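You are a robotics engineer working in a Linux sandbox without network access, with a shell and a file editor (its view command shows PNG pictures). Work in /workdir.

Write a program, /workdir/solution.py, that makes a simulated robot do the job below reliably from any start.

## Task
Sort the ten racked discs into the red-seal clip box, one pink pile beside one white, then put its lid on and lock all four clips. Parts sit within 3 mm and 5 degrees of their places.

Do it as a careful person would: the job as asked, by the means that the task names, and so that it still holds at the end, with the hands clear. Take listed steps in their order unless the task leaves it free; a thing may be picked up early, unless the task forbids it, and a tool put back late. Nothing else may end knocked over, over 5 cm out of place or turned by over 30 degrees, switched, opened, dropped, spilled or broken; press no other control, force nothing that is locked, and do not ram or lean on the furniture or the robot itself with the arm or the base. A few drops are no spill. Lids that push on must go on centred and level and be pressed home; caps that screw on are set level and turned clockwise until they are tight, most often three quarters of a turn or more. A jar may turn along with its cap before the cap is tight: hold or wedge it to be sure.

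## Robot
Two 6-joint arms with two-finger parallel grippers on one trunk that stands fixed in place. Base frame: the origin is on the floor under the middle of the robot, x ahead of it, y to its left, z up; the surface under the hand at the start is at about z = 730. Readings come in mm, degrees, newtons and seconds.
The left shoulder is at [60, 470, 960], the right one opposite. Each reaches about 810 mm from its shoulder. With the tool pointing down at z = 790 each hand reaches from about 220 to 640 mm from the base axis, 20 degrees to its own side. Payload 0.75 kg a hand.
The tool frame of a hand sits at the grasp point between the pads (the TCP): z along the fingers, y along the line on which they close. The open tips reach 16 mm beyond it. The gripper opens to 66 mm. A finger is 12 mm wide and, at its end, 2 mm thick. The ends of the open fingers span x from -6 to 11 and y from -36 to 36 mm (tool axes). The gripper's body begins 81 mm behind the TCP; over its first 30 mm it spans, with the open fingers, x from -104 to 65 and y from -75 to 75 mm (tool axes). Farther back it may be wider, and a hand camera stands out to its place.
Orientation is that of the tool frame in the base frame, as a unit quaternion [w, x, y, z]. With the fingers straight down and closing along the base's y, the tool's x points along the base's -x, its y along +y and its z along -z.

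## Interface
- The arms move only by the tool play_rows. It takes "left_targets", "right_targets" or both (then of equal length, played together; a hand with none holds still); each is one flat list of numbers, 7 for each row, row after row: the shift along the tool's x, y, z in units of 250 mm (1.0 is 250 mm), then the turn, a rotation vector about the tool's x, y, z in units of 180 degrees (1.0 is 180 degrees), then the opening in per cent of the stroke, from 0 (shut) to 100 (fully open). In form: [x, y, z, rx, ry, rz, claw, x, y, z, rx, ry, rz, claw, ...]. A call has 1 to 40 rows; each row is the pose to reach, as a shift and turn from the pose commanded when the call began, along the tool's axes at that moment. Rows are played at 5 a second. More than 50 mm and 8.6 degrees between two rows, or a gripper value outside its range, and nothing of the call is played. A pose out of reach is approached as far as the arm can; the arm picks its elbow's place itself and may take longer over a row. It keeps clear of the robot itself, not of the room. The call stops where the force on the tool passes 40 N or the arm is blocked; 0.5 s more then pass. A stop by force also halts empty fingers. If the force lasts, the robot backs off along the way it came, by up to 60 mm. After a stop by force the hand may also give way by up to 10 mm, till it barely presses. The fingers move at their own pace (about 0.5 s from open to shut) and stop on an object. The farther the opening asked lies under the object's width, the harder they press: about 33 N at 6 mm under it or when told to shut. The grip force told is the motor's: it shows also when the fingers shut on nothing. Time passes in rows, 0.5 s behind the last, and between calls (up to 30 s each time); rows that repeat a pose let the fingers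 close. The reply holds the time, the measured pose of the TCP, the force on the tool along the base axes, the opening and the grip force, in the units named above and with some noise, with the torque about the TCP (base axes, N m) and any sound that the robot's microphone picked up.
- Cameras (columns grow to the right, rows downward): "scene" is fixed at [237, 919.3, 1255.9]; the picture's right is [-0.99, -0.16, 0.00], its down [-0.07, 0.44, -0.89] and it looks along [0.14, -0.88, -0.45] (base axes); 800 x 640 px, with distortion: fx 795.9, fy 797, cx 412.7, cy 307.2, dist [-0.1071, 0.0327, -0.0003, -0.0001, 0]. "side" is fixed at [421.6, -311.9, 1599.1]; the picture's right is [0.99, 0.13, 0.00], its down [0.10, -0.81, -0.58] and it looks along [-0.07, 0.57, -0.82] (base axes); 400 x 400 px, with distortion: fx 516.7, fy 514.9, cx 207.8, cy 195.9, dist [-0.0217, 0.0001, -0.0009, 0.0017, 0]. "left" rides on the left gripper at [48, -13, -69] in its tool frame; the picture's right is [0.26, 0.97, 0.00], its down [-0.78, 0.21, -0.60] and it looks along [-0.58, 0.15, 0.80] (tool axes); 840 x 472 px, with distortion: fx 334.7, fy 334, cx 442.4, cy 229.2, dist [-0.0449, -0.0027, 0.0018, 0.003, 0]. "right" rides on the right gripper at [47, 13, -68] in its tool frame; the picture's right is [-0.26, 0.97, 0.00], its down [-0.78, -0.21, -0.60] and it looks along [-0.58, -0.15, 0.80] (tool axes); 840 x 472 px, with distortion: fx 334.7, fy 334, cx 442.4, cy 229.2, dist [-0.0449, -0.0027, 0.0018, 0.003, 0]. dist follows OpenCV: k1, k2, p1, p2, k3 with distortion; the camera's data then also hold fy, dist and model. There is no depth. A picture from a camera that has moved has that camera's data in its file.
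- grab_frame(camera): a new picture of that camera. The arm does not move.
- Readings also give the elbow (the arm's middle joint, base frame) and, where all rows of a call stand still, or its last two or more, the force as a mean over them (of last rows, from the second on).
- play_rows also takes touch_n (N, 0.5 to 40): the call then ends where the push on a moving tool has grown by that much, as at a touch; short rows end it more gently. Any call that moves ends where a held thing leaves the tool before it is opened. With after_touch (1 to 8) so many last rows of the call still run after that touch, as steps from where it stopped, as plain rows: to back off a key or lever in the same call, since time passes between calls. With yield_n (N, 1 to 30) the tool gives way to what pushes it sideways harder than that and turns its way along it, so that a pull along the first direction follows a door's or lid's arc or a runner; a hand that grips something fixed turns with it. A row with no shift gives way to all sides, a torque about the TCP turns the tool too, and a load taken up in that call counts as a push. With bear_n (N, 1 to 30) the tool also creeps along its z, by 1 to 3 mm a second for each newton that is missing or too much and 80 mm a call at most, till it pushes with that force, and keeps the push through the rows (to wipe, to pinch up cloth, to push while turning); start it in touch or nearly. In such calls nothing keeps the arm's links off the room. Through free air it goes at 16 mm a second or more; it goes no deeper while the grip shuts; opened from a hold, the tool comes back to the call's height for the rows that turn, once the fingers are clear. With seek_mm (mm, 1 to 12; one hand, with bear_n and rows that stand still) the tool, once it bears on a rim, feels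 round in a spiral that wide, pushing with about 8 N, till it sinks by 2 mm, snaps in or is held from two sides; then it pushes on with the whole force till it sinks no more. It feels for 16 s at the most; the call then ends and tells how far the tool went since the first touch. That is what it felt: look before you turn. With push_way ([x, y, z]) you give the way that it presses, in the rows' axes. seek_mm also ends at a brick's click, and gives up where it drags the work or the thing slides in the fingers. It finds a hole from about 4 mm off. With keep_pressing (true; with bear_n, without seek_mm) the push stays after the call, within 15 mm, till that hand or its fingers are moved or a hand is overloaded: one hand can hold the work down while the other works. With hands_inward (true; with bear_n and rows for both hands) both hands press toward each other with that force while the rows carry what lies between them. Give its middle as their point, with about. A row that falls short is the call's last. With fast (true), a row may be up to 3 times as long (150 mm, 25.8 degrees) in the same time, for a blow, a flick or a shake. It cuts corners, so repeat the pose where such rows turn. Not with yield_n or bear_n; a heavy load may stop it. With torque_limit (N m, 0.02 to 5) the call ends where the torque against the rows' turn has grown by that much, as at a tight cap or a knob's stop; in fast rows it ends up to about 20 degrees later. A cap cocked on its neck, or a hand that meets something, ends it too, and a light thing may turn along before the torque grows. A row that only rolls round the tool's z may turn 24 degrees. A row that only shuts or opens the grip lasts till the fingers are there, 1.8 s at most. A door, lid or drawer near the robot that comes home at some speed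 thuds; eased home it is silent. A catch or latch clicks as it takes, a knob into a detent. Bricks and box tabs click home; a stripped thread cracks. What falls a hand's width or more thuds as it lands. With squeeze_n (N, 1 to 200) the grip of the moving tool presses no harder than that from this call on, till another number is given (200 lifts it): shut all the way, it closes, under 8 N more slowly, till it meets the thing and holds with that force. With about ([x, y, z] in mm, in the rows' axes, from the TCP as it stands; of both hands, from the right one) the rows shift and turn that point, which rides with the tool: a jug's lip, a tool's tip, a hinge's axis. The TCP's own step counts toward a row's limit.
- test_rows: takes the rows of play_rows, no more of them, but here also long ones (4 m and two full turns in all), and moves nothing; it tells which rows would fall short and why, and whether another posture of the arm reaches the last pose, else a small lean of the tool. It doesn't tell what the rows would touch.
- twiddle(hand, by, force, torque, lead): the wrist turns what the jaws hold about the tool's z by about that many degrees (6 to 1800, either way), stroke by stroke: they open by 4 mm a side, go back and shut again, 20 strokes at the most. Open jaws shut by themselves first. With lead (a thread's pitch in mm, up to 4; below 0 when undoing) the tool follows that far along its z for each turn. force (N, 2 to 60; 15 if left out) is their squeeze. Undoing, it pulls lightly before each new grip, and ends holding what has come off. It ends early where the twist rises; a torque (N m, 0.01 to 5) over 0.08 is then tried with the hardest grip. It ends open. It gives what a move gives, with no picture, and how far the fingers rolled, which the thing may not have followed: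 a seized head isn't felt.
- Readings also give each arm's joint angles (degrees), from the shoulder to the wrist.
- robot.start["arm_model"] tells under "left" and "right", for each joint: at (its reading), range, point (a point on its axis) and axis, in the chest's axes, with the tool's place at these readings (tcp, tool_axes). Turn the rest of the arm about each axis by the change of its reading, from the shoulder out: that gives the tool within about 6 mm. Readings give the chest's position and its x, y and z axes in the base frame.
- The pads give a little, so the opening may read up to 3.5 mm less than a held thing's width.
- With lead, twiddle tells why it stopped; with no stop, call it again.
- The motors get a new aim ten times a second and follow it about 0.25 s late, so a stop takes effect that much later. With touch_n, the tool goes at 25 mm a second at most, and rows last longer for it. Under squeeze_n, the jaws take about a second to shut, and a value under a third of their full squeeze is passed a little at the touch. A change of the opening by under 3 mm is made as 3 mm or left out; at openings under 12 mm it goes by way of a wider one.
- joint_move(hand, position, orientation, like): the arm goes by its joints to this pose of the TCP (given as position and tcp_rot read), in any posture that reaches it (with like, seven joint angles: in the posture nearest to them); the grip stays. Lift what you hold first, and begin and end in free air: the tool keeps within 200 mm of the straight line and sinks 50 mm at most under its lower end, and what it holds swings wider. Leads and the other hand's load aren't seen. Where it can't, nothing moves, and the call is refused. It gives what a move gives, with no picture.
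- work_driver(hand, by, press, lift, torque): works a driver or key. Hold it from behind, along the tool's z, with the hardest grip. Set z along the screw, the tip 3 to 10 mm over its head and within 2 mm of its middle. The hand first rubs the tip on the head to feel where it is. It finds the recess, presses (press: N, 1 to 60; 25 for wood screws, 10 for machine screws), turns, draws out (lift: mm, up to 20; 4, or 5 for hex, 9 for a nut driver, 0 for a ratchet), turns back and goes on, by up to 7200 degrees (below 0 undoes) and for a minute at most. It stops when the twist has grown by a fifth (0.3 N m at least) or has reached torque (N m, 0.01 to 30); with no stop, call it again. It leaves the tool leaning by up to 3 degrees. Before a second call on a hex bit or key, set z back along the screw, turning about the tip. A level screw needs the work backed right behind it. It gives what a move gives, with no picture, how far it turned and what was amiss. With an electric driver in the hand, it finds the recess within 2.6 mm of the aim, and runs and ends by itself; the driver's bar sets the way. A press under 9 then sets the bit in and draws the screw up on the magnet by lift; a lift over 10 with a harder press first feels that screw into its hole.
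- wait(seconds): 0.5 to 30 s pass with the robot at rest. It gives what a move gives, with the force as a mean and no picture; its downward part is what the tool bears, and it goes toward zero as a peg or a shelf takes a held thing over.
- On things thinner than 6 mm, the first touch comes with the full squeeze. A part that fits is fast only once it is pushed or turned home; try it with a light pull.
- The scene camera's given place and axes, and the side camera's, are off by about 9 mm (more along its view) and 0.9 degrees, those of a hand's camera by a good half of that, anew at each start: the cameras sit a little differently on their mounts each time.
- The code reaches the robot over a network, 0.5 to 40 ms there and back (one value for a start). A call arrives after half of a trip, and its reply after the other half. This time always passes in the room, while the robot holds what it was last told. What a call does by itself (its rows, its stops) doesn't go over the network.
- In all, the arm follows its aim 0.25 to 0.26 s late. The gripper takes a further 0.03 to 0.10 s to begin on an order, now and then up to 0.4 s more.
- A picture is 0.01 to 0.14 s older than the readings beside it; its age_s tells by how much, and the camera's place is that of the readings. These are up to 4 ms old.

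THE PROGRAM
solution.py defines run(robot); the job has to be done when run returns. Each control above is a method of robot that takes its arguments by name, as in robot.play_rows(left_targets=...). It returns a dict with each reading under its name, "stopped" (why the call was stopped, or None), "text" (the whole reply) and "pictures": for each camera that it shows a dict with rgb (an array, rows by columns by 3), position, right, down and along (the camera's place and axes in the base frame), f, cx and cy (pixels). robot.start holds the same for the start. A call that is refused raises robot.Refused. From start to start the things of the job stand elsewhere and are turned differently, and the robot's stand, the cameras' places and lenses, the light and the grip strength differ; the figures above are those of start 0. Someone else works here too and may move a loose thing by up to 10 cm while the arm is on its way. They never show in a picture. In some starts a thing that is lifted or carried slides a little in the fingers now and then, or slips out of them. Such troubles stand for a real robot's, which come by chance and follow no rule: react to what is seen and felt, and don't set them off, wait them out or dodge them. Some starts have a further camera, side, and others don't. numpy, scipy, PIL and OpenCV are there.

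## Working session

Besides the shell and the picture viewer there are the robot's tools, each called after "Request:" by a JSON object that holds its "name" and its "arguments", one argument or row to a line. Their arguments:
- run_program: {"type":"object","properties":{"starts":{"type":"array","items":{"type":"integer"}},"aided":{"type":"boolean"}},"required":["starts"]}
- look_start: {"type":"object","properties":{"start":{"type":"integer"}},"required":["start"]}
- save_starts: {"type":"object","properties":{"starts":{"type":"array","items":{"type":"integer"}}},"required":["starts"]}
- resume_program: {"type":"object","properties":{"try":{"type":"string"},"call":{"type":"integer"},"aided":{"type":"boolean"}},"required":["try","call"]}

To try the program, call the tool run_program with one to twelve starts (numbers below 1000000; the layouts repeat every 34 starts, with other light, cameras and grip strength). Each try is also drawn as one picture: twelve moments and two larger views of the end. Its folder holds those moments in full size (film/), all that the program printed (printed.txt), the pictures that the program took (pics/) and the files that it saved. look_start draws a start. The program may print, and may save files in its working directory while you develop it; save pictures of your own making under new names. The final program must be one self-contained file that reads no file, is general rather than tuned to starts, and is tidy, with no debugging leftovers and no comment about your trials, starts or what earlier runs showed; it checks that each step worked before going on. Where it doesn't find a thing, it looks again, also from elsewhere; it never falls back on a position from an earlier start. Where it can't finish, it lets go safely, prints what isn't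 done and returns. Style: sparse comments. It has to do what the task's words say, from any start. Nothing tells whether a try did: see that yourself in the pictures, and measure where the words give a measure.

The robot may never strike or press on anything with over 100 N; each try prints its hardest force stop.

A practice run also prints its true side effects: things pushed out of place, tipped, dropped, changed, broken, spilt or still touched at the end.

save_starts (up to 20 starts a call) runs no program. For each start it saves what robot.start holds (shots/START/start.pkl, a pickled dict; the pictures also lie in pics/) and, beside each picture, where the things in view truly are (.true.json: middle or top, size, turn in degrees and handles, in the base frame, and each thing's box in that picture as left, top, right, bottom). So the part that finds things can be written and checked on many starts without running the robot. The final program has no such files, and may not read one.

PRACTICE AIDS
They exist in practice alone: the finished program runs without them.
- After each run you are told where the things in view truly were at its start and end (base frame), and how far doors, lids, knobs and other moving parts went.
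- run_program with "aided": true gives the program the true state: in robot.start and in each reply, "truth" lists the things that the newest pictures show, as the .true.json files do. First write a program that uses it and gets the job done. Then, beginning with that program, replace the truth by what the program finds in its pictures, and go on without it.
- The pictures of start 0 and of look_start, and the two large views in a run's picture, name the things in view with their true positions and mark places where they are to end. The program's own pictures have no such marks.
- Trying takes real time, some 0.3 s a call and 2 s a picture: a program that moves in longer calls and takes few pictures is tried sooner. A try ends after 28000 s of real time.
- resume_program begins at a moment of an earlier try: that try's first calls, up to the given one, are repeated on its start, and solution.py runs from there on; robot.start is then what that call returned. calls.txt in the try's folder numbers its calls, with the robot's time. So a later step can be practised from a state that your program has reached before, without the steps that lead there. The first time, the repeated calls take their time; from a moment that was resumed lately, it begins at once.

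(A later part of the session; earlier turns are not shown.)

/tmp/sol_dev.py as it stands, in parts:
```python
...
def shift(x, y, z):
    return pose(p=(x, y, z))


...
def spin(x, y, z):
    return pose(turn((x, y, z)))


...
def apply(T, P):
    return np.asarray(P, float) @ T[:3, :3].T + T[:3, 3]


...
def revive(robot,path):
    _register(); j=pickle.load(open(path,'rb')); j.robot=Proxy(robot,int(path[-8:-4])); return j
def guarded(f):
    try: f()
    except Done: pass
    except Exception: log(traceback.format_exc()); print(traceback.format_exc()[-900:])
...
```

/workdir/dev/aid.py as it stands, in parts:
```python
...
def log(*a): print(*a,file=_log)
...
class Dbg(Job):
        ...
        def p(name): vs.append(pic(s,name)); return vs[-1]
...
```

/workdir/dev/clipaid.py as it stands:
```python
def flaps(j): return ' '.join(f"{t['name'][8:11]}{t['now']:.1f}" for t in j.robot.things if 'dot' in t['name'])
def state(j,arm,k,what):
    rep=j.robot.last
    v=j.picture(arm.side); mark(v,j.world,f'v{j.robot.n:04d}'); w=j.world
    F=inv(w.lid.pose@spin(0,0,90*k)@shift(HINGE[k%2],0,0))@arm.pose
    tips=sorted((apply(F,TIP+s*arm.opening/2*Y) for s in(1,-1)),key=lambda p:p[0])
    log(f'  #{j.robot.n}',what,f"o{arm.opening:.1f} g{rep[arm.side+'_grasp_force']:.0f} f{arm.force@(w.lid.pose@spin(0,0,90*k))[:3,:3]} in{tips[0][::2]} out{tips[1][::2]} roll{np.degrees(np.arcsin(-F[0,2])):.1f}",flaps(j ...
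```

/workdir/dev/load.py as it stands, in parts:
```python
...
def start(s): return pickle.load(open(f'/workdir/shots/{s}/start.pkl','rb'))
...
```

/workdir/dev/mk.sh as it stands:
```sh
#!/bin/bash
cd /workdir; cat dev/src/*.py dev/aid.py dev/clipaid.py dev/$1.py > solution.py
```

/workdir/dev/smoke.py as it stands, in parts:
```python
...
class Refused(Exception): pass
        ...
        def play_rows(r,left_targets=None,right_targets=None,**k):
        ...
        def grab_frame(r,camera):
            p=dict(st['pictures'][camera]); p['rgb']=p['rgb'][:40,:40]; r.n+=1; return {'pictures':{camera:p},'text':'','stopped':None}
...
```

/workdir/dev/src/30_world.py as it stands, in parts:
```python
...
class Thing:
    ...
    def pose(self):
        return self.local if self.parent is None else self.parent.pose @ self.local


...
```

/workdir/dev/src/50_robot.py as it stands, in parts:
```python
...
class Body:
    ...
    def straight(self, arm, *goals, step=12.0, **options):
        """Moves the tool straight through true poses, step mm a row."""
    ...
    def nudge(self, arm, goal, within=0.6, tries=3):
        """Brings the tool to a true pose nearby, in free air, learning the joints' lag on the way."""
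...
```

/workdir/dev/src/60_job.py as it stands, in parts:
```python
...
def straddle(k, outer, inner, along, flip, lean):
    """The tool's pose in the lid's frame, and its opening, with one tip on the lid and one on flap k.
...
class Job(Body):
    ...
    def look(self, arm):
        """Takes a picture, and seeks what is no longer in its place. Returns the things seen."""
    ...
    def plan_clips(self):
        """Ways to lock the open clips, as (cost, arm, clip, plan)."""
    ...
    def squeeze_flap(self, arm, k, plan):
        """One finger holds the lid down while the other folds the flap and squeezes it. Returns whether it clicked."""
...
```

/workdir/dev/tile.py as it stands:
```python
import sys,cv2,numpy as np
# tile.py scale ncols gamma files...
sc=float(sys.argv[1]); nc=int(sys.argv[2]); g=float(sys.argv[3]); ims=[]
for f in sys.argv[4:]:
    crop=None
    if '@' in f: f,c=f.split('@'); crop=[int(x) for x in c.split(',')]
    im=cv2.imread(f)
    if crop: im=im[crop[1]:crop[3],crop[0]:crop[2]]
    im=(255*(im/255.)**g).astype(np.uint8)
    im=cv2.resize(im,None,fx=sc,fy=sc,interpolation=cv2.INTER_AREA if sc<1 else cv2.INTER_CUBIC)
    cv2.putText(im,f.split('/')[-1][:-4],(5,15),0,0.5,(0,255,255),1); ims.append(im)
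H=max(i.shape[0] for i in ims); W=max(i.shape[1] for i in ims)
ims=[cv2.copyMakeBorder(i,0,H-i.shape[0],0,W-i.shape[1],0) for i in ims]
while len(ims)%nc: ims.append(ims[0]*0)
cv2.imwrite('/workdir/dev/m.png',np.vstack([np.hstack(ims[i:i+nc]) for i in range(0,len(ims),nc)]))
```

Request:
{"name": "resume_program", "arguments": {
  "try": "060_start103",
  "call": 467,
  "aided": true
}}

```text
start 103: the program ran to its end; ended at 619 s after 1 calls; force stops 0; side effects: red box/cap is still touched; red box flap4 is still touched; picture: runs/066_start103/film.png
truly, at the start (base frame, mm): red-seal clip box middle [351.0, 53.0, 760.0], turned 103.0 degrees; greeting disc middle [378.0, 261.0, 775.0], turned -88.0 degrees; greeting disc middle [414.0, 262.0, 775.0], turned -88.0 degrees; greeting disc middle [450.0, 263.0, 775.0], turned -88.0 degrees; greeting disc middle [486.0, 264.0, 775.0], turned -88.0 degrees; greeting disc middle [522.0, 266.0, 775.0], turned -88.0 degrees; greeting disc middle [350.0, -175.0, 775.0], turned -82.0 degrees; greeting disc middle [386.0, -171.0, 775.0], turned -82.0 degrees; greeting disc middle [421.0, -166.0, 775.0], turned -82.0 degrees; greeting disc middle [457.0, -161.0, 775.0], turned -82.0 degrees; greeting disc middle [493.0, -156.0, 775.0], turned -82.0 degrees; red-seal lid middle [548.0, 42.0, 776.0], turned -75.0 degrees; red lid three-dot clip middle [524.0, 132.0, 780.0], turned to 0.0 degrees (shut 90.0, open 0.0); disc rack middle [450.0, 263.0, 744.0], turned -88.0 degrees; disc rack middle [421.0, -166.0, 744.0], turned -82.0 degrees; red lid four-dot clip middle [485.0, 26.0, 780.0], turned to 0.0 degrees (shut 90.0, open 0.0)
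truly, at the end (base frame, mm): red-seal clip box middle [354.0, 50.0, 760.0], turned 102.0 degrees; greeting disc middle [346.0, 86.0, 736.0], turned -161.0 degrees; greeting disc middle [361.0, 15.0, 733.0], turned 20.0 degrees; greeting disc middle [346.0, 85.0, 733.0], turned -161.0 degrees; greeting disc middle [347.0, 85.0, 734.0], turned -160.0 degrees; greeting disc middle [361.0, 15.0, 734.0], turned -175.0 degrees; greeting disc middle [364.0, 16.0, 736.0], turned -26.0 degrees; greeting disc middle [345.0, 85.0, 737.0], turned -161.0 degrees; greeting disc middle [361.0, 16.0, 737.0], turned -30.0 degrees; greeting disc middle [347.0, 86.0, 738.0], turned -160.0 degrees; greeting disc middle [347.0, 86.0, 740.0], turned -158.0 degrees; red-seal lid middle [354.0, 50.0, 792.0], turned -78.0 degrees; red lid four-dot clip middle [300.0, 39.0, 785.0], turned to 90.0 degrees (shut 90.0, open 0.0); red lid two-dot clip middle [408.0, 62.0, 785.0], turned to 90.0 degrees (shut 90.0, open 0.0); red lid one-dot clip middle [373.0, -40.0, 795.0], turned to 0.0 degrees (shut 90.0, open 0.0); red lid three-dot clip middle [335.0, 141.0, 795.0], turned to 0.0 degrees (shut 90.0, open 0.0)
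truly, parts that move: red lid three-dot clip turns from 90 (shut) to 0 (open) degrees: 0 at the start, 0 to 0 on the way, 0 at the end; red lid four-dot clip turns from 90 (shut) to 0 (open) degrees: 0 at the start, 0 to 90 on the way, 90 at the end; red lid one-dot clip turns from 90 (shut) to 0 (open) degrees: 0 at the start, 0 to 0 on the way, 0 at the end; red lid two-dot clip turns from 90 (shut) to 0 (open) degrees: 0 at the start, 0 to 90 on the way, 90 at the end
```

Request:
{"name": "resume_program", "arguments": {
  "try": "060_start103",
  "call": 468,
  "aided": true
}}

```text
start 103: the program ran to its end; ended at 621 s after 1 calls; force stops 0; side effects: red box/cap is still touched; red box flap4 is still touched; picture: runs/067_start103/film.png
truly, at the start (base frame, mm): red-seal clip box middle [351.0, 53.0, 760.0], turned 103.0 degrees; greeting disc middle [378.0, 261.0, 775.0], turned -88.0 degrees; greeting disc middle [414.0, 262.0, 775.0], turned -88.0 degrees; greeting disc middle [450.0, 263.0, 775.0], turned -88.0 degrees; greeting disc middle [486.0, 264.0, 775.0], turned -88.0 degrees; greeting disc middle [522.0, 266.0, 775.0], turned -88.0 degrees; greeting disc middle [350.0, -175.0, 775.0], turned -82.0 degrees; greeting disc middle [386.0, -171.0, 775.0], turned -82.0 degrees; greeting disc middle [421.0, -166.0, 775.0], turned -82.0 degrees; greeting disc middle [457.0, -161.0, 775.0], turned -82.0 degrees; greeting disc middle [493.0, -156.0, 775.0], turned -82.0 degrees; red-seal lid middle [548.0, 42.0, 776.0], turned -75.0 degrees; red lid three-dot clip middle [524.0, 132.0, 780.0], turned to 0.0 degrees (shut 90.0, open 0.0); disc rack middle [450.0, 263.0, 744.0], turned -88.0 degrees; disc rack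 middle [421.0, -166.0, 744.0], turned -82.0 degrees; red lid four-dot clip middle [485.0, 26.0, 780.0], turned to 0.0 degrees (shut 90.0, open 0.0)
truly, at the end (base frame, mm): red-seal clip box middle [355.0, 50.0, 760.0], turned 102.0 degrees; greeting disc middle [347.0, 85.0, 736.0], turned -160.0 degrees; greeting disc middle [362.0, 15.0, 733.0], turned 20.0 degrees; greeting disc middle [347.0, 85.0, 733.0], turned -160.0 degrees; greeting disc middle [347.0, 85.0, 734.0], turned -160.0 degrees; greeting disc middle [363.0, 15.0, 735.0], turned -175.0 degrees; greeting disc middle [365.0, 16.0, 736.0], turned -25.0 degrees; greeting disc middle [346.0, 85.0, 737.0], turned -160.0 degrees; greeting disc middle [362.0, 15.0, 737.0], turned -29.0 degrees; greeting disc middle [348.0, 85.0, 739.0], turned -160.0 degrees; greeting disc middle [348.0, 85.0, 740.0], turned -158.0 degrees; red-seal lid middle [355.0, 50.0, 792.0], turned -78.0 degrees; red lid four-dot clip middle [301.0, 38.0, 785.0], turned to 90.0 degrees (shut 90.0, open 0.0); red lid two-dot clip middle [409.0, 62.0, 785.0], turned to 90.0 degrees (shut 90.0, open 0.0); red lid one-dot clip middle [374.0, -40.0, 795.0], turned to 0.0 degrees (shut 90.0, open 0.0); red lid three-dot clip middle [335.0, 140.0, 795.0], turned to 0.0 degrees (shut 90.0, open 0.0)
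truly, parts that move: red lid three-dot clip turns from 90 (shut) to 0 (open) degrees: 0 at the start, 0 to 0 on the way, 0 at the end; red lid four-dot clip turns from 90 (shut) to 0 (open) degrees: 0 at the start, 0 to 90 on the way, 90 at the end; red lid two-dot clip turns from 90 (shut) to 0 (open) degrees: 90 at the start, 90 to 90 on the way, 90 at the end; red lid one-dot clip turns from 90 (shut) to 0 (open) degrees: 0 at the start, 0 to 0 on the way, 0 at the end
```

```bash
cd /workdir; cat > solution.py <<'EOF'
import numpy as np, cv2
def run(robot):
    f=open('log.txt','w'); r=robot.start; k=0
    def show(r,what):
        g=robot.grab_frame(camera="scene"); t=g['truth']; t=t['things'] if isinstance(t,dict) else t
        cv2.imwrite(f'p{what}.png',g['pictures']['scene']['rgb'][:,:,::-1])
        print(what,r['left_position'],r['left_gripper_width'],r['left_grasp_force'],r['left_wrist_force'],[(x['centre'],x['yaw'],x['tilt']) for x in t if x['name'].startswith('red-seal')],file=f)
    show(r,0)
    for i in range(1,9):
        show(robot.play_rows(left_targets=[0,0,-3/250,0,0,0,45.3/66*100]*2),i)
EOF
```

```text
(no output)
```

Request:
{"name": "resume_program", "arguments": {
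  "try": "060_start103",
  "call": 468,
  "aided": true
}}

```text
start 103: the program ran to its end; ended at 629 s after 17 calls; force stops 0; side effects: none; picture: runs/068_start103/film.png
truly, at the start (base frame, mm): red-seal clip box middle [351.0, 53.0, 760.0], turned 103.0 degrees; greeting disc middle [378.0, 261.0, 775.0], turned -88.0 degrees; greeting disc middle [414.0, 262.0, 775.0], turned -88.0 degrees; greeting disc middle [450.0, 263.0, 775.0], turned -88.0 degrees; greeting disc middle [486.0, 264.0, 775.0], turned -88.0 degrees; greeting disc middle [522.0, 266.0, 775.0], turned -88.0 degrees; greeting disc middle [350.0, -175.0, 775.0], turned -82.0 degrees; greeting disc middle [386.0, -171.0, 775.0], turned -82.0 degrees; greeting disc middle [421.0, -166.0, 775.0], turned -82.0 degrees; greeting disc middle [457.0, -161.0, 775.0], turned -82.0 degrees; greeting disc middle [493.0, -156.0, 775.0], turned -82.0 degrees; red-seal lid middle [548.0, 42.0, 776.0], turned -75.0 degrees; red lid three-dot clip middle [524.0, 132.0, 780.0], turned to 0.0 degrees (shut 90.0, open 0.0); disc rack middle [450.0, 263.0, 744.0], turned -88.0 degrees; disc rack middle [421.0, -166.0, 744.0], turned -82.0 degrees; red lid four-dot clip middle [485.0, 26.0, 780.0], turned to 0.0 degrees (shut 90.0, open 0.0)
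truly, at the end (base frame, mm): red-seal clip box middle [356.0, 51.0, 760.0], turned 102.0 degrees; greeting disc middle [348.0, 86.0, 736.0], turned -161.0 degrees; greeting disc middle [363.0, 16.0, 733.0], turned 20.0 degrees; greeting disc middle [348.0, 86.0, 733.0], turned -161.0 degrees; greeting disc middle [348.0, 86.0, 734.0], turned -160.0 degrees; greeting disc middle [363.0, 16.0, 735.0], turned -175.0 degrees; greeting disc middle [366.0, 16.0, 736.0], turned -25.0 degrees; greeting disc middle [347.0, 86.0, 737.0], turned -161.0 degrees; greeting disc middle [363.0, 16.0, 737.0], turned -29.0 degrees; greeting disc middle [349.0, 86.0, 739.0], turned -160.0 degrees; greeting disc middle [349.0, 86.0, 740.0], turned -158.0 degrees; red-seal lid middle [356.0, 51.0, 792.0], turned -78.0 degrees; red lid four-dot clip middle [302.0, 39.0, 785.0], turned to 90.0 degrees (shut 90.0, open 0.0); red lid three-dot clip middle [336.0, 141.0, 795.0], turned to 0.0 degrees (shut 90.0, open 0.0); red lid two-dot clip middle [410.0, 62.0, 785.0], turned to 90.0 degrees (shut 90.0, open 0.0); red lid one-dot clip middle [375.0, -40.0, 795.0], turned to 0.0 degrees (shut 90.0, open 0.0)
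truly, parts that move: red lid three-dot clip turns from 90 (shut) to 0 (open) degrees: 0 at the start, 0 to 0 on the way, 0 at the end; red lid four-dot clip turns from 90 (shut) to 0 (open) degrees: 0 at the start, 0 to 90 on the way, 90 at the end; red lid two-dot clip turns from 90 (shut) to 0 (open) degrees: 90 at the start, 90 to 90 on the way, 90 at the end; red lid one-dot clip turns from 90 (shut) to 0 (open) degrees: 0 at the start, 0 to 0 on the way, 0 at the end
```

```bash
cd /workdir; cat runs/068_start103/log.txt; python3 dev/tile.py 1.5 3 0.7 $(for i in 0 2 3 4 5 7; do echo runs/068_start103/p$i.png@290,230,560,480; done)
```

```text
0 [320.1, 40.1, 800.8] 48.2 8.1 [0.2, -5.3, 1.0] [([355.0, 50.0, 760.0], 102.0, 0), ([355.0, 50.0, 792.0], -78.0, 0)]
1 [320.1, 40.0, 800.9] 47.6 7.2 [0.9, -4.7, -0.9] [([355.0, 50.0, 760.0], 102.0, 0), ([355.0, 50.0, 792.0], -78.0, 0)]
2 [319.7, 40.2, 801.0] 46.5 3.6 [4.3, -8.6, -4.7] [([355.0, 50.0, 760.0], 102.0, 0), ([355.0, 50.0, 792.0], -78.0, 0)]
3 [318.8, 43.1, 801.6] 45.9 0.0 [1.9, -4.1, -5.4] [([356.0, 51.0, 760.0], 102.0, 0), ([356.0, 51.0, 792.0], -78.0, 0)]
4 [318.6, 44.4, 801.7] 45.9 0.0 [3.1, -4.6, -6.9] [([356.0, 51.0, 760.0], 102.0, 0), ([356.0, 51.0, 792.0], -78.0, 0)]
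5 [318.5, 44.1, 804.6] 45.9 0.1 [3.2, -6.3, -7.8] [([356.0, 51.0, 760.0], 102.0, 0), ([356.0, 51.0, 792.0], -78.0, 0)]
6 [317.0, 44.1, 807.3] 45.9 0.1 [3.8, -6.6, -8.0] [([356.0, 51.0, 760.0], 102.0, 0), ([356.0, 51.0, 792.0], -78.0, 0)]
7 [316.0, 43.9, 809.8] 45.9 0.0 [3.1, -6.4, -7.8] [([356.0, 51.0, 760.0], 102.0, 0), ([356.0, 51.0, 792.0], -78.0, 0)]
8 [314.7, 43.5, 813.6] 45.9 0.1 [3.4, -6.2, -8.1] [([356.0, 51.0, 760.0], 102.0, 0), ([356.0, 51.0, 792.0], -78.0, 0)]
```

View /workdir/dev/m.png

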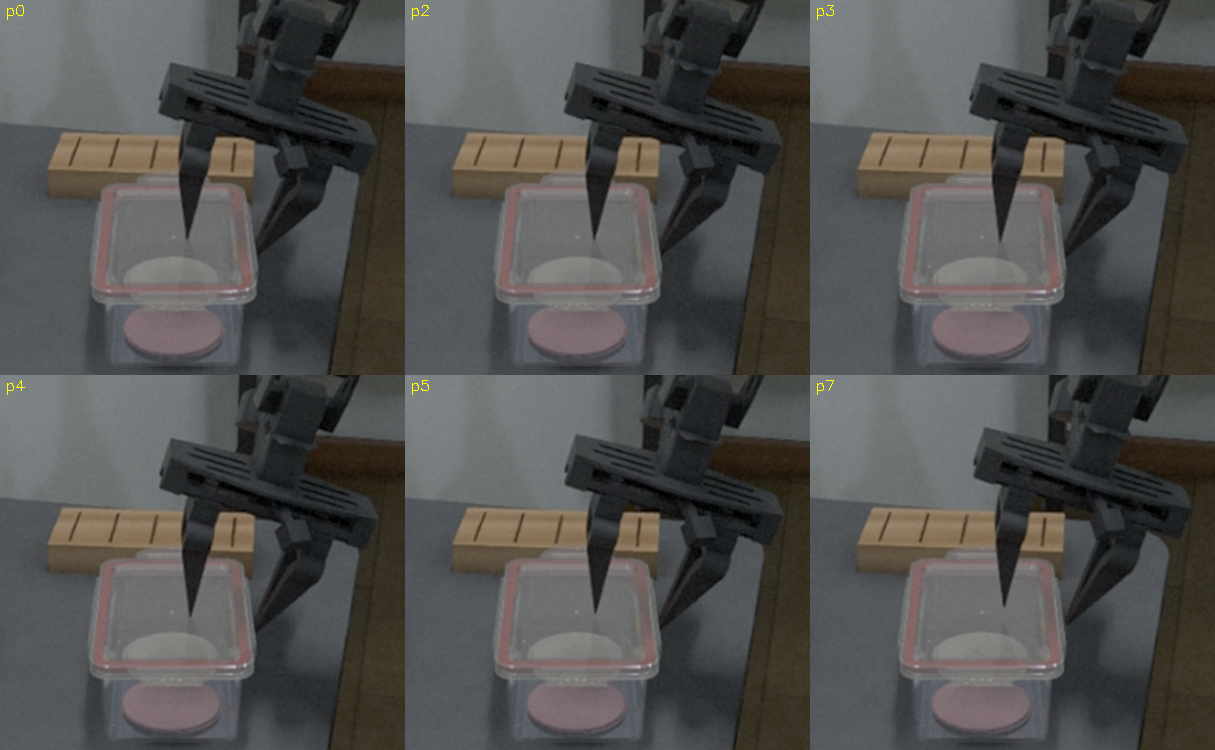

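```bash
cd /workdir; cat > solution.py <<'EOF'
import numpy as np, cv2
def run(robot):
    f=open('log.txt','w'); r=robot.start
    h=min(('left','right'),key=lambda s:r[s+'_position'][2])
    claw={605:40.4,588:44.3,668:45.2,667:45.2,621:45.5}[int(r['time_s'])]-0.6
    def show(r,what):
        g=robot.grab_frame(camera="scene"); t=g['truth']; t=t['things'] if isinstance(t,dict) else t
        print(what,r[h+'_position'],r[h+'_gripper_width'],r[h+'_grasp_force'],r[h+'_wrist_force'],[(x['centre'],x['yaw'],x['tilt']) for x in t if x['name'].startswith('red-seal')],file=f)
    show(r,0)
    show(robot.play_rows(**{h+'_targets':[v for i in range(1,15) for v in [0,0,-1.5*i/250,0,0,0,claw/66*100]]}),1)
    show(robot.play_rows(**{h+'_targets':[v for i in range(1,6) for v in [0,0,-8*i/250,0,0,0,claw/66*100]]}),2)
EOF
```

```text
(no output)
```

Request:
{"name": "resume_program", "arguments": {
  "try": "063_start113",
  "call": 519,
  "aided": true
}}

```text
start 113: the program ran to its end; ended at 611 s after 5 calls; force stops 1, the hardest at 40 N; side effects: none; picture: runs/069_start113/film.png
truly, at the start (base frame, mm): red-seal clip box middle [365.0, 33.0, 760.0], turned 25.0 degrees; greeting disc middle [292.0, 302.0, 775.0], turned -111.0 degrees; greeting disc middle [325.0, 289.0, 775.0], turned -111.0 degrees; greeting disc middle [359.0, 276.0, 775.0], turned -111.0 degrees; greeting disc middle [392.0, 263.0, 775.0], turned -111.0 degrees; greeting disc middle [426.0, 250.0, 775.0], turned -111.0 degrees; greeting disc middle [434.0, -159.0, 775.0], turned -88.0 degrees; greeting disc middle [470.0, -157.0, 775.0], turned -88.0 degrees; greeting disc middle [506.0, -156.0, 775.0], turned -88.0 degrees; greeting disc middle [542.0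, -154.0, 775.0], turned -88.0 degrees; greeting disc middle [578.0, -153.0, 775.0], turned -88.0 degrees; red-seal lid middle [542.0, 19.0, 776.0], turned -93.0 degrees; red lid four-dot clip middle [477.0, 22.0, 780.0], turned to 0.0 degrees (shut 90.0, open 0.0); disc rack middle [359.0, 276.0, 744.0], turned -111.0 degrees; red lid three-dot clip middle [546.0, 111.0, 780.0], turned to 0.0 degrees (shut 90.0, open 0.0); disc rack middle [506.0, -156.0, 744.0], turned -88.0 degrees
truly, at the end (base frame, mm): red-seal clip box middle [354.0, 34.0, 760.0], turned 30.0 degrees; greeting disc middle [381.0, 59.0, 734.0], turned -70.0 degrees; greeting disc middle [325.0, 15.0, 733.0], turned -56.0 degrees; greeting disc middle [381.0, 59.0, 736.0], turned -70.0 degrees; greeting disc middle [381.0, 59.0, 733.0], turned -69.0 degrees; greeting disc middle [325.0, 15.0, 735.0], turned -57.0 degrees; greeting disc middle [327.0, 13.0, 737.0], turned -57.0 degrees; greeting disc middle [380.0, 58.0, 740.0], turned -69.0 degrees; greeting disc middle [326.0, 15.0, 736.0], turned -58.0 degrees; greeting disc middle [381.0, 59.0, 737.0], turned -84.0 degrees; greeting disc middle [381.0, 59.0, 739.0], turned -69.0 degrees; red-seal lid middle [354.0, 34.0, 792.0], turned -150.0 degrees; red lid two-dot clip middle [382.0, -14.0, 785.0], turned to 90.0 degrees (shut 90.0, open 0.0); red lid one-dot clip middle [274.0, -13.0, 795.0], turned to 0.0 degrees (shut 90.0, open 0.0); red lid three-dot clip middle [434.0, 80.0, 795.0], turned to 0.0 degrees (shut 90.0, open 0.0); red lid four-dot clip middle [322.0, 90.0, 795.0], turned to 0.0 degrees (shut 90.0, open 0.0)
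truly, parts that move: red lid four-dot clip turns from 90 (shut) to 0 (open) degrees: 0 at the start, 0 to 0 on the way, 0 at the end; red lid three-dot clip turns from 90 (shut) to 0 (open) degrees: 0 at the start, 0 to 0 on the way, 0 at the end; red lid one-dot clip turns from 90 (shut) to 0 (open) degrees: 0 at the start, 0 to 0 on the way, 0 at the end; red lid two-dot clip turns from 90 (shut) to 0 (open) degrees: 0 at the start, 0 to 90 on the way, 90 at the end
```

Request:
{"name": "resume_program", "arguments": {
  "try": "062_start111",
  "call": 497,
  "aided": true
}}

```text
start 111: the program ran to its end; ended at 594 s after 5 calls; force stops 0; side effects: none; picture: runs/070_start111/film.png
truly, at the start (base frame, mm): red-seal clip box middle [338.0, 102.0, 760.0], turned -42.0 degrees; greeting disc middle [340.0, 297.0, 775.0], turned -67.0 degrees; greeting disc middle [373.0, 311.0, 775.0], turned -67.0 degrees; greeting disc middle [406.0, 325.0, 775.0], turned -67.0 degrees; greeting disc middle [440.0, 339.0, 775.0], turned -67.0 degrees; greeting disc middle [473.0, 353.0, 775.0], turned -67.0 degrees; greeting disc middle [228.0, -94.0, 775.0], turned -99.0 degrees; greeting disc middle [263.0, -100.0, 775.0], turned -99.0 degrees; greeting disc middle [299.0, -106.0, 775.0], turned -99.0 degrees; greeting disc middle [334.0, -112.0, 775.0], turned -99.0 degrees; greeting disc middle [370.0, -118.0, 775.0], turned -99.0 degrees; red-seal lid middle [493.0, 10.0, 776.0], turned -111.0 degrees; red lid one-dot clip middle [460.0, -76.0, 780.0], turned to 0.0 degrees (shut 90.0, open 0.0); red lid four-dot clip middle [433.0, 33.0, 780.0], turned to 0.0 degrees (shut 90.0, open 0.0); disc rack middle [299.0, -106.0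, 744.0], turned -99.0 degrees; disc rack middle [406.0, 325.0, 744.0], turned -67.0 degrees
truly, at the end (base frame, mm): red-seal clip box middle [329.0, 96.0, 760.0], turned -32.0 degrees; greeting disc middle [299.0, 105.0, 734.0], turned -111.0 degrees; greeting disc middle [356.0, 71.0, 734.0], turned -130.0 degrees; greeting disc middle [297.0, 107.0, 733.0], turned -111.0 degrees; greeting disc middle [297.0, 108.0, 736.0], turned -110.0 degrees; greeting disc middle [356.0, 72.0, 736.0], turned -130.0 degrees; greeting disc middle [357.0, 74.0, 739.0], turned -103.0 degrees; greeting disc middle [297.0, 107.0, 737.0], turned -128.0 degrees; greeting disc middle [356.0, 71.0, 737.0], turned -112.0 degrees; greeting disc middle [297.0, 107.0, 739.0], turned -138.0 degrees; greeting disc middle [296.0, 107.0, 740.0], turned -153.0 degrees; red-seal lid middle [329.0, 96.0, 792.0], turned -32.0 degrees; red lid two-dot clip middle [358.0, 143.0, 785.0], turned to 90.0 degrees (shut 90.0, open 0.0); red lid one-dot clip middle [407.0, 47.0, 795.0], turned to 0.0 degrees (shut 90.0, open 0.0); red lid three-dot clip middle [251.0, 146.0, 795.0], turned to 0.0 degrees (shut 90.0, open 0.0); red lid four-dot clip middle [299.0, 50.0, 785.0], turned to 90.0 degrees (shut 90.0, open 0.0)
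truly, parts that move: red lid one-dot clip turns from 90 (shut) to 0 (open) degrees: 0 at the start, 0 to 0 on the way, 0 at the end; red lid four-dot clip turns from 90 (shut) to 0 (open) degrees: 0 at the start, 0 to 90 on the way, 90 at the end; red lid three-dot clip turns from 90 (shut) to 0 (open) degrees: 0 at the start, 0 to 0 on the way, 0 at the end; red lid two-dot clip turns from 90 (shut) to 0 (open) degrees: 0 at the start, 0 to 90 on the way, 90 at the end
```

Request:
{"name": "resume_program", "arguments": {
  "try": "060_start114",
  "call": 528,
  "aided": true
}}

```text
start 114: the program ran to its end; ended at 673 s after 5 calls; force stops 0; side effects: none; picture: runs/071_start114/film.png
truly, at the start (base frame, mm): red-seal clip box middle [377.0, 76.0, 760.0], turned 5.0 degrees; greeting disc middle [323.0, 302.0, 775.0], turned -103.0 degrees; greeting disc middle [358.0, 294.0, 775.0], turned -103.0 degrees; greeting disc middle [393.0, 286.0, 775.0], turned -103.0 degrees; greeting disc middle [428.0, 277.0, 775.0], turned -103.0 degrees; greeting disc middle [463.0, 269.0, 775.0], turned -103.0 degrees; greeting disc middle [320.0, -77.0, 775.0], turned -90.0 degrees; greeting disc middle [356.0, -77.0, 775.0], turned -90.0 degrees; greeting disc middle [392.0, -76.0, 775.0], turned -90.0 degrees; greeting disc middle [428.0, -76.0, 775.0], turned -90.0 degrees; greeting disc middle [464.0, -76.0, 775.0], turned -90.0 degrees; red-seal lid middle [562.0, 95.0, 776.0], turned -76.0 degrees; disc rack middle [392.0, -76.0, 744.0], turned -90.0 degrees; disc rack middle [393.0, 286.0, 744.0], turned -103.0 degrees; red lid four-dot clip middle [499.0, 79.0, 780.0], turned to 0.0 degrees (shut 90.0, open 0.0); red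 lid three-dot clip middle [539.0, 185.0, 780.0], turned to 0.0 degrees (shut 90.0, open 0.0)
truly, at the end (base frame, mm): red-seal clip box middle [368.0, 79.0, 760.0], turned 5.0 degrees; greeting disc middle [403.0, 83.0, 736.0], turned -93.0 degrees; greeting disc middle [332.0, 76.0, 735.0], turned -78.0 degrees; greeting disc middle [403.0, 83.0, 733.0], turned -93.0 degrees; greeting disc middle [403.0, 83.0, 734.0], turned -92.0 degrees; greeting disc middle [332.0, 76.0, 733.0], turned -78.0 degrees; greeting disc middle [332.0, 77.0, 736.0], turned -94.0 degrees; greeting disc middle [403.0, 81.0, 739.0], turned -63.0 degrees; greeting disc middle [332.0, 75.0, 737.0], turned -99.0 degrees; greeting disc middle [403.0, 82.0, 737.0], turned -62.0 degrees; greeting disc middle [403.0, 80.0, 740.0], turned -63.0 degrees; red-seal lid middle [368.0, 79.0, 792.0], turned 4.0 degrees; red lid three-dot clip middle [285.0, 73.0, 785.0], turned to 90.0 degrees (shut 90.0, open 0.0); red lid two-dot clip middle [363.0, 143.0, 795.0], turned to 0.1 degrees (shut 90.0, open 0.0); red lid four-dot clip middle [372.0, 14.0, 795.0], turned to 0.1 degrees (shut 90.0, open 0.0); red lid one-dot clip middle [460.0, 85.0, 795.0], turned to 0.1 degrees (shut 90.0, open 0.0)
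truly, parts that move: red lid four-dot clip turns from 90 (shut) to 0 (open) degrees: 0 at the start, 0 to 0.1 on the way, 0.1 at the end; red lid three-dot clip turns from 90 (shut) to 0 (open) degrees: 0 at the start, 0 to 90 on the way, 90 at the end; red lid one-dot clip turns from 90 (shut) to 0 (open) degrees: 0 at the start, 0 to 0.1 on the way, 0.1 at the end; red lid two-dot clip turns from 90 (shut) to 0 (open) degrees: 0 at the start, 0 to 0.1 on the way, 0.1 at the end
```

```bash
cd /workdir; tail -n 5 runs/069_*/log.txt runs/070_*/log.txt runs/071_*/log.txt
```

```text
==> runs/069_start113/log.txt <==
0 [369.2, 1.2, 795.8] 42.6 6.8 [2.3, -1.5, 2.2] [([354.0, 34.0, 760.0], 30.0, 0), ([354.0, 34.0, 792.0], -150.0, 0)]
1 [369.8, -5.7, 806.6] 40.4 0.1 [12.0, 13.8, -7.3] [([354.0, 34.0, 760.0], 30.0, 0), ([354.0, 34.0, 792.0], -150.0, 0)]
2 [374.8, -21.2, 844.6] 40.4 0.2 [10.0, 12.8, -5.5] [([354.0, 34.0, 760.0], 30.0, 0), ([354.0, 34.0, 792.0], -150.0, 0)]

==> runs/070_start111/log.txt <==
0 [350.6, 127.8, 794.5] 47.2 9.4 [1.4, -0.1, 1.8] [([332.0, 96.0, 760.0], -33.0, 0), ([331.0, 96.0, 792.0], -33.0, 0)]
1 [349.2, 132.7, 808.1] 44.3 0.1 [3.0, -4.2, -7.5] [([329.0, 96.0, 760.0], -32.0, 0), ([329.0, 96.0, 792.0], -32.0, 0)]
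2 [358.2, 142.6, 844.5] 44.3 0.1 [1.3, -1.3, -8.2] [([329.0, 96.0, 760.0], -32.0, 0), ([329.0, 96.0, 792.0], -32.0, 0)]

==> runs/071_start114/log.txt <==
0 [291.2, 58.5, 801.9] 47.8 7.8 [-1.2, -0.1, 2.7] [([368.0, 79.0, 760.0], 4.0, 0), ([368.0, 79.0, 792.0], 4.0, 0)]
1 [284.8, 59.7, 815.5] 45.0 0.0 [4.1, -9.9, -7.5] [([368.0, 79.0, 760.0], 5.0, 0), ([368.0, 79.0, 792.0], 4.0, 0)]
2 [270.9, 61.7, 851.9] 45.0 0.1 [3.6, -10.5, -6.0] [([368.0, 79.0, 760.0], 5.0, 0), ([368.0, 79.0, 792.0], 4.0, 0)]
```

```bash
cd /workdir; cat > solution.py <<'EOF'
import numpy as np, cv2
def run(robot):
    f=open('log.txt','w'); r=robot.start
    h=min(('left','right'),key=lambda s:r[s+'_position'][2])
    g=robot.grab_frame(camera="scene"); t=g['truth']; t=t['things'] if isinstance(t,dict) else t
    print(r[h+'_position'],r[h+'_gripper_width'],r[h+'_grasp_force'],r[h+'_wrist_force'],[(x['centre'],x['yaw'],x['tilt']) for x in t if x['name'].startswith('red-seal')],file=f)
    cv2.imwrite('p.png',g['pictures']['scene']['rgb'][:,:,::-1])
EOF
```

```text
(no output)
```

Request:
{"name": "resume_program", "arguments": {
  "try": "062_start111",
  "call": 495,
  "aided": true
}}

```text
start 111: the program ran to its end; ended at 586 s after 1 calls; force stops 0; side effects: red box/cap is still touched; red box flap2 is still touched; picture: runs/072_start111/film.png
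truly, at the start (base frame, mm): red-seal clip box middle [338.0, 102.0, 760.0], turned -42.0 degrees; greeting disc middle [340.0, 297.0, 775.0], turned -67.0 degrees; greeting disc middle [373.0, 311.0, 775.0], turned -67.0 degrees; greeting disc middle [406.0, 325.0, 775.0], turned -67.0 degrees; greeting disc middle [440.0, 339.0, 775.0], turned -67.0 degrees; greeting disc middle [473.0, 353.0, 775.0], turned -67.0 degrees; greeting disc middle [228.0, -94.0, 775.0], turned -99.0 degrees; greeting disc middle [263.0, -100.0, 775.0], turned -99.0 degrees; greeting disc middle [299.0, -106.0, 775.0], turned -99.0 degrees; greeting disc middle [334.0, -112.0, 775.0], turned -99.0 degrees; greeting disc middle [370.0, -118.0, 775.0], turned -99.0 degrees; red-seal lid middle [493.0, 10.0, 776.0], turned -111.0 degrees; red lid one-dot clip middle [460.0, -76.0, 780.0], turned to 0.0 degrees (shut 90.0, open 0.0); red lid four-dot clip middle [433.0, 33.0, 780.0], turned to 0.0 degrees (shut 90.0, open 0.0); disc rack middle [299.0, -106.0, 744.0], turned -99.0 degrees; disc rack middle [406.0, 325.0, 744.0], turned -67.0 degrees
truly, at the end (base frame, mm): red-seal clip box middle [332.0, 96.0, 760.0], turned -32.0 degrees; greeting disc middle [301.0, 105.0, 734.0], turned -111.0 degrees; greeting disc middle [358.0, 71.0, 734.0], turned -130.0 degrees; greeting disc middle [299.0, 107.0, 733.0], turned -111.0 degrees; greeting disc middle [299.0, 108.0, 736.0], turned -110.0 degrees; greeting disc middle [359.0, 71.0, 736.0], turned -130.0 degrees; greeting disc middle [360.0, 73.0, 739.0], turned -103.0 degrees; greeting disc middle [299.0, 107.0, 737.0], turned -128.0 degrees; greeting disc middle [358.0, 71.0, 737.0], turned -112.0 degrees; greeting disc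 middle [299.0, 107.0, 738.0], turned -138.0 degrees; greeting disc middle [298.0, 107.0, 740.0], turned -153.0 degrees; red-seal lid middle [331.0, 96.0, 792.0], turned -33.0 degrees; red lid two-dot clip middle [361.0, 143.0, 785.0], turned to 87.1 degrees (shut 90.0, open 0.0); red lid four-dot clip middle [301.0, 49.0, 785.0], turned to 90.0 degrees (shut 90.0, open 0.0); red lid three-dot clip middle [253.0, 146.0, 795.0], turned to 0.0 degrees (shut 90.0, open 0.0); red lid one-dot clip middle [409.0, 46.0, 795.0], turned to 0.0 degrees (shut 90.0, open 0.0)
truly, parts that move: red lid one-dot clip turns from 90 (shut) to 0 (open) degrees: 0 at the start, 0 to 0 on the way, 0 at the end; red lid four-dot clip turns from 90 (shut) to 0 (open) degrees: 0 at the start, 0 to 90 on the way, 90 at the end; red lid three-dot clip turns from 90 (shut) to 0 (open) degrees: 0 at the start, 0 to 0 on the way, 0 at the end; red lid two-dot clip turns from 90 (shut) to 0 (open) degrees: 0 at the start, 0 to 87.1 on the way, 87.1 at the end
```

Request:
{"name": "resume_program", "arguments": {
  "try": "063_start113",
  "call": 517,
  "aided": true
}}

```text
start 113: the program ran to its end; ended at 602 s after 1 calls; force stops 1, the hardest at 40 N; side effects: red box/cap is still touched; red box flap2 is still touched; picture: runs/073_start113/film.png
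truly, at the start (base frame, mm): red-seal clip box middle [365.0, 33.0, 760.0], turned 25.0 degrees; greeting disc middle [292.0, 302.0, 775.0], turned -111.0 degrees; greeting disc middle [325.0, 289.0, 775.0], turned -111.0 degrees; greeting disc middle [359.0, 276.0, 775.0], turned -111.0 degrees; greeting disc middle [392.0, 263.0, 775.0], turned -111.0 degrees; greeting disc middle [426.0, 250.0, 775.0], turned -111.0 degrees; greeting disc middle [434.0, -159.0, 775.0], turned -88.0 degrees; greeting disc middle [470.0, -157.0, 775.0], turned -88.0 degrees; greeting disc middle [506.0, -156.0, 775.0], turned -88.0 degrees; greeting disc middle [542.0, -154.0, 775.0], turned -88.0 degrees; greeting disc middle [578.0, -153.0, 775.0], turned -88.0 degrees; red-seal lid middle [542.0, 19.0, 776.0], turned -93.0 degrees; red lid four-dot clip middle [477.0, 22.0, 780.0], turned to 0.0 degrees (shut 90.0, open 0.0); disc rack middle [359.0, 276.0, 744.0], turned -111.0 degrees; red lid three-dot clip middle [546.0, 111.0, 780.0], turned to 0.0 degrees (shut 90.0, open 0.0); disc rack middle [506.0, -156.0, 744.0], turned -88.0 degrees
truly, at the end (base frame, mm): red-seal clip box middle [355.0, 34.0, 760.0], turned 30.0 degrees; greeting disc middle [382.0, 59.0, 734.0], turned -70.0 degrees; greeting disc middle [326.0, 16.0, 733.0], turned -56.0 degrees; greeting disc middle [382.0, 59.0, 736.0], turned -70.0 degrees; greeting disc middle [382.0, 59.0, 733.0], turned -69.0 degrees; greeting disc middle [326.0, 15.0, 734.0], turned -57.0 degrees; greeting disc middle [327.0, 13.0, 737.0], turned -57.0 degrees; greeting disc middle [381.0, 59.0, 740.0], turned -68.0 degrees; greeting disc middle [326.0, 15.0, 736.0], turned -58.0 degrees; greeting disc middle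 [382.0, 59.0, 737.0], turned -84.0 degrees; greeting disc middle [382.0, 59.0, 738.0], turned -68.0 degrees; red-seal lid middle [355.0, 34.0, 792.0], turned -150.0 degrees; red lid two-dot clip middle [383.0, -14.0, 785.0], turned to 86.5 degrees (shut 90.0, open 0.0); red lid one-dot clip middle [275.0, -13.0, 795.0], turned to 0.0 degrees (shut 90.0, open 0.0); red lid three-dot clip middle [435.0, 80.0, 795.0], turned to 0.0 degrees (shut 90.0, open 0.0); red lid four-dot clip middle [322.0, 90.0, 795.0], turned to 0.0 degrees (shut 90.0, open 0.0)
truly, parts that move: red lid four-dot clip turns from 90 (shut) to 0 (open) degrees: 0 at the start, 0 to 0 on the way, 0 at the end; red lid three-dot clip turns from 90 (shut) to 0 (open) degrees: 0 at the start, 0 to 0 on the way, 0 at the end; red lid one-dot clip turns from 90 (shut) to 0 (open) degrees: 0 at the start, 0 to 0 on the way, 0 at the end; red lid two-dot clip turns from 90 (shut) to 0 (open) degrees: 0 at the start, 0 to 86.5 on the way, 86.5 at the end
```

```bash
cd /workdir; tail -n 5 runs/072_*/log.txt runs/073_*/log.txt
```

```text
==> runs/072_start111/log.txt <==
[350.0, 126.2, 795.8] 50.2 15.3 [-1.8, 3.2, 20.7] [([332.0, 96.0, 760.0], -32.0, 0), ([331.0, 96.0, 792.0], -33.0, 0)]

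==> runs/073_start113/log.txt <==
[368.6, 5.0, 796.7] 46.9 11.5 [14.0, 12.8, 22.2] [([355.0, 34.0, 760.0], 30.0, 0), ([355.0, 34.0, 792.0], -150.0, 0)]
```

```bash
cd /workdir; cat > dev/p3.py <<'EOF'
class E(Dbg):
    split=True
    def st(j,arm,what):
        rep=j.robot.reply; g=j.robot.grab_frame(camera='scene'); T=j.robot.things; k=j.k
        cv2.imwrite(f'p{j.robot.n}.png',g['pictures']['scene']['rgb'][:,:,::-1])
        F=inv(j.L0@shift(HINGE[k%2],0,0))@arm.pose; R=j.L0[:3,:3]
        tips=sorted((apply(F,TIP+s*arm.opening/2*Y) for s in(1,-1)),key=lambda p:p[0])
        B=[t for t in T if t['name']=='red-seal clip box'][0]; b=np.array(B['centre'])@R
        ds=np.array([t['centre'] for t in T if t['name']=='greeting disc'])@R
        if what=='first': j.b0,j.d0,j.nd=b,ds.mean(0),len(ds)
        d=(ds.mean(0)-j.d0-(b-j.b0)) if len(ds)==j.nd>0 else np.nan
        fl=[t['now'] for t in T if 'dot' in t['name'] and norm(np.array(t['pivot'])-apply(j.L0,(HINGE[k%2],0,0)))<30]
        log(f"J#{j.robot.n} {what} o{arm.opening:.1f}/{arm.asked:.1f} g{rep[arm.side+'_grasp_force']:.0f} f{(arm.force@R).round(0)} in{tips[0]} out{tips[1]} box{b-j.b0} y{B['yaw']:.0f} t{B['tilt']} slip{d} flap{fl}",'CLICK'*('click' in rep['text']))
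    def send(s,arm,commands,openings,pressing=False):
        for c,o in (zip(commands,openings) if s.split and s.on else ()):
            Dbg.send(s,arm,[c],[o],True); s.st(arm,'row')
        if not (s.split and s.on): Dbg.send(s,arm,commands,openings,pressing); s.st(arm,'call')
def redo(robot,run,sn,ln):
    s=revive(robot,f'/workdir/runs/{run}/s{sn:04d}.pkl'); _,a,k,plan=min(s.plan_clips(),key=lambda c:c[0])
    j=revive(robot,f'/workdir/runs/{run}/l{ln:04d}.pkl'); j.robot.n-=1; j.__class__=E; j.k=k; arm=j.arms[a.side]; j.on=False
    log(k,plan,arm.side); j.look(arm); j.L0=j.world.lid.pose@spin(0,0,90*k); j.st(arm,'first')
    grip,width=straddle(k,FLAP_ARC[0],*plan)
    j.nudge(arm,up(24)@j.world.lid.pose@grip); j.on=True
    j.straight(arm,j.world.lid.pose@grip,step=4); j.squeeze_flap(arm,k,plan)
def run(robot):
    guarded(lambda: redo(robot,*{592:('063_start113',505,511),572:('062_start111',484,490)}[int(robot.start['time_s'])]))
EOF
dev/mk.sh p3
```

```text
(no output)
```

Request:
{"name": "resume_program", "arguments": {
  "try": "063_start113",
  "call": 510,
  "aided": true
}}

```text
start 113: the program ran to its end; ended at 593 s after 2 calls; force stops 1, the hardest at 40 N; side effects: none; picture: runs/074_start113/film.png
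truly, at the start (base frame, mm): red-seal clip box middle [365.0, 33.0, 760.0], turned 25.0 degrees; greeting disc middle [292.0, 302.0, 775.0], turned -111.0 degrees; greeting disc middle [325.0, 289.0, 775.0], turned -111.0 degrees; greeting disc middle [359.0, 276.0, 775.0], turned -111.0 degrees; greeting disc middle [392.0, 263.0, 775.0], turned -111.0 degrees; greeting disc middle [426.0, 250.0, 775.0], turned -111.0 degrees; greeting disc middle [434.0, -159.0, 775.0], turned -88.0 degrees; greeting disc middle [470.0, -157.0, 775.0], turned -88.0 degrees; greeting disc middle [506.0, -156.0, 775.0], turned -88.0 degrees; greeting disc middle [542.0, -154.0, 775.0], turned -88.0 degrees; greeting disc middle [578.0, -153.0, 775.0], turned -88.0 degrees; red-seal lid middle [542.0, 19.0, 776.0], turned -93.0 degrees; red lid four-dot clip middle [477.0, 22.0, 780.0], turned to 0.0 degrees (shut 90.0, open 0.0); disc rack middle [359.0, 276.0, 744.0], turned -111.0 degrees; red lid three-dot clip middle [546.0, 111.0, 780.0], turned to 0.0 degrees (shut 90.0, open 0.0); disc rack middle [506.0, -156.0, 744.0], turned -88.0 degrees
truly, at the end (base frame, mm): red-seal clip box middle [356.0, 26.0, 760.0], turned 26.0 degrees; greeting disc middle [388.0, 41.0, 734.0], turned -73.0 degrees; greeting disc middle [323.0, 13.0, 733.0], turned -55.0 degrees; greeting disc middle [388.0, 42.0, 736.0], turned -72.0 degrees; greeting disc middle [387.0, 43.0, 733.0], turned -71.0 degrees; greeting disc middle [323.0, 13.0, 735.0], turned -56.0 degrees; greeting disc middle [323.0, 10.0, 737.0], turned -57.0 degrees; greeting disc middle [389.0, 41.0, 740.0], turned -73.0 degrees; greeting disc middle [323.0, 12.0, 736.0], turned -58.0 degrees; greeting disc middle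 [387.0, 43.0, 737.0], turned -87.0 degrees; greeting disc middle [388.0, 41.0, 739.0], turned -72.0 degrees; red-seal lid middle [355.0, 26.0, 792.0], turned -154.0 degrees; red lid two-dot clip middle [383.0, -32.0, 795.0], turned to 0.0 degrees (shut 90.0, open 0.0); red lid three-dot clip middle [438.0, 66.0, 795.0], turned to 0.0 degrees (shut 90.0, open 0.0); red lid four-dot clip middle [327.0, 85.0, 795.0], turned to 0.0 degrees (shut 90.0, open 0.0); red lid one-dot clip middle [271.0, -14.0, 795.0], turned to 0.0 degrees (shut 90.0, open 0.0)
truly, parts that move: red lid four-dot clip turns from 90 (shut) to 0 (open) degrees: 0 at the start, 0 to 0 on the way, 0 at the end; red lid three-dot clip turns from 90 (shut) to 0 (open) degrees: 0 at the start, 0 to 0 on the way, 0 at the end; red lid one-dot clip turns from 90 (shut) to 0 (open) degrees: 0 at the start, 0 to 0 on the way, 0 at the end; red lid two-dot clip turns from 90 (shut) to 0 (open) degrees: 0 at the start, 0 to 0 on the way, 0 at the end
, in <lambda>
    guarded(lambda: redo(robot,*{592:('063_start113',505,511),572:('062_start111',484,490)}[int(robot.start['time_s'])]))
                    ~~~~^^^^^^^^^^^^^^^^^^^^^^^^^^^^^^^^^^^^^^^^^^^^^^^^^^^^^^^^^^^^^^^^^^^^^^^^^^^^^^^^^^^^^^^^^^^^^^^^
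  File "solution.py", line 2102, in redo
    log(k,plan,arm.side); j.look(arm); j.L0=j.world.lid.pose@spin(0,0,90*k); j.st(arm,'first')
                                                                             ~~~~^^^^^^^^^^^^^
  File "solution.py", line 2094, in st
    log(f"J#{j.robot.n} {what} o{arm.opening:.1f}/{arm.asked:.1f} g{rep[arm.side+'_grasp_force']:.0f} f{(arm.force@R).round(0)} in{tips[0]} out{tips[1]} box{b-j.b0} y{B['yaw']:.0f} t{B['tilt']} slip{d} flap{fl}",'CLICK'*('click' in rep['text']))
                                                                    ~~~^^^^^^^^^^^^^^^^^^^^^^^^^
KeyError: 'right_grasp_force'
```

```bash
cd /workdir; grep -v "play_rows None\|grab_frame None" runs/074_*/log.txt | cut -c1-220
```

```text
3 (-48, 0, 90, 0) right
  #511 r t0.1 o61.0 corr[-0.1 -0.1 -0.1] r1:46/46 lid:77/77 Elid[-6.4 -1.3 -1.3]
Traceback (most recent call last):
  File "solution.py", line 2070, in guarded
    try: f()
         ~^^
  File "solution.py", line 2107, in <lambda>
    guarded(lambda: redo(robot,*{592:('063_start113',505,511),572:('062_start111',484,490)}[int(robot.start['time_s'])]))
                    ~~~~^^^^^^^^^^^^^^^^^^^^^^^^^^^^^^^^^^^^^^^^^^^^^^^^^^^^^^^^^^^^^^^^^^^^^^^^^^^^^^^^^^^^^^^^^^^^^^^^
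  File "solution.py", line 2102, in redo
    log(k,plan,arm.side); j.look(arm); j.L0=j.world.lid.pose@spin(0,0,90*k); j.st(arm,'first')
                                                                             ~~~~^^^^^^^^^^^^^
  File "solution.py", line 2094, in st
    log(f"J#{j.robot.n} {what} o{arm.opening:.1f}/{arm.asked:.1f} g{rep[arm.side+'_grasp_force']:.0f} f{(arm.force@R).round(0)} in{tips[0]} out{tips[1]} box{b-j.b0} y{B['yaw']:.0f} t{B['tilt']} slip{d} flap{fl}",'CLICK'*
                                                                    ~~~^^^^^^^^^^^^^^^^^^^^^^^^^
KeyError: 'right_grasp_force'
```

```bash
cd /workdir; sed -i "s/g{rep\[arm.side+'_grasp_force'\]:.0f}/g{rep.get(arm.side+'_grasp_force',0):.0f}/" dev/p3.py; dev/mk.sh p3
```

```text
(no output)
```

Request:
{"name": "resume_program", "arguments": {
  "try": "063_start113",
  "call": 510,
  "aided": true
}}

```text
start 113: the program ran to its end; ended at 626 s after 58 calls; force stops 0; side effects: none; picture: runs/075_start113/film.png
truly, at the start (base frame, mm): red-seal clip box middle [365.0, 33.0, 760.0], turned 25.0 degrees; greeting disc middle [292.0, 302.0, 775.0], turned -111.0 degrees; greeting disc middle [325.0, 289.0, 775.0], turned -111.0 degrees; greeting disc middle [359.0, 276.0, 775.0], turned -111.0 degrees; greeting disc middle [392.0, 263.0, 775.0], turned -111.0 degrees; greeting disc middle [426.0, 250.0, 775.0], turned -111.0 degrees; greeting disc middle [434.0, -159.0, 775.0], turned -88.0 degrees; greeting disc middle [470.0, -157.0, 775.0], turned -88.0 degrees; greeting disc middle [506.0, -156.0, 775.0], turned -88.0 degrees; greeting disc middle [542.0, -154.0, 775.0], turned -88.0 degrees; greeting disc middle [578.0, -153.0, 775.0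], turned -88.0 degrees; red-seal lid middle [542.0, 19.0, 776.0], turned -93.0 degrees; red lid four-dot clip middle [477.0, 22.0, 780.0], turned to 0.0 degrees (shut 90.0, open 0.0); disc rack middle [359.0, 276.0, 744.0], turned -111.0 degrees; red lid three-dot clip middle [546.0, 111.0, 780.0], turned to 0.0 degrees (shut 90.0, open 0.0); disc rack middle [506.0, -156.0, 744.0], turned -88.0 degrees
truly, at the end (base frame, mm): red-seal clip box middle [348.0, 32.0, 760.0], turned 37.0 degrees; greeting disc middle [381.0, 47.0, 734.0], turned -67.0 degrees; greeting disc middle [319.0, 14.0, 733.0], turned -50.0 degrees; greeting disc middle [381.0, 47.0, 736.0], turned -68.0 degrees; greeting disc middle [380.0, 48.0, 733.0], turned -66.0 degrees; greeting disc middle [319.0, 14.0, 735.0], turned -51.0 degrees; greeting disc middle [319.0, 11.0, 737.0], turned -52.0 degrees; greeting disc middle [380.0, 46.0, 740.0], turned -65.0 degrees; greeting disc middle [319.0, 13.0, 736.0], turned -52.0 degrees; greeting disc middle [380.0, 47.0, 737.0], turned -82.0 degrees; greeting disc middle [381.0, 47.0, 739.0], turned -67.0 degrees; red-seal lid middle [348.0, 32.0, 792.0], turned -143.0 degrees; red lid two-dot clip middle [381.0, -12.0, 785.0], turned to 90.0 degrees (shut 90.0, open 0.0); red lid one-dot clip middle [274.0, -23.0, 795.0], turned to 0.0 degrees (shut 90.0, open 0.0); red lid three-dot clip middle [422.0, 87.0, 795.0], turned to 0.0 degrees (shut 90.0, open 0.0); red lid four-dot clip middle [309.0, 84.0, 795.0], turned to 0.1 degrees (shut 90.0, open 0.0)
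truly, parts that move: red lid four-dot clip turns from 90 (shut) to 0 (open) degrees: 0 at the start, 0 to 0.1 on the way, 0.1 at the end; red lid three-dot clip turns from 90 (shut) to 0 (open) degrees: 0 at the start, 0 to 0 on the way, 0 at the end; red lid two-dot clip turns from 90 (shut) to 0 (open) degrees: 0 at the start, 0 to 90 on the way, 90 at the end; red lid one-dot clip turns from 90 (shut) to 0 (open) degrees: 0 at the start, 0 to 0 on the way, 0 at the end
```

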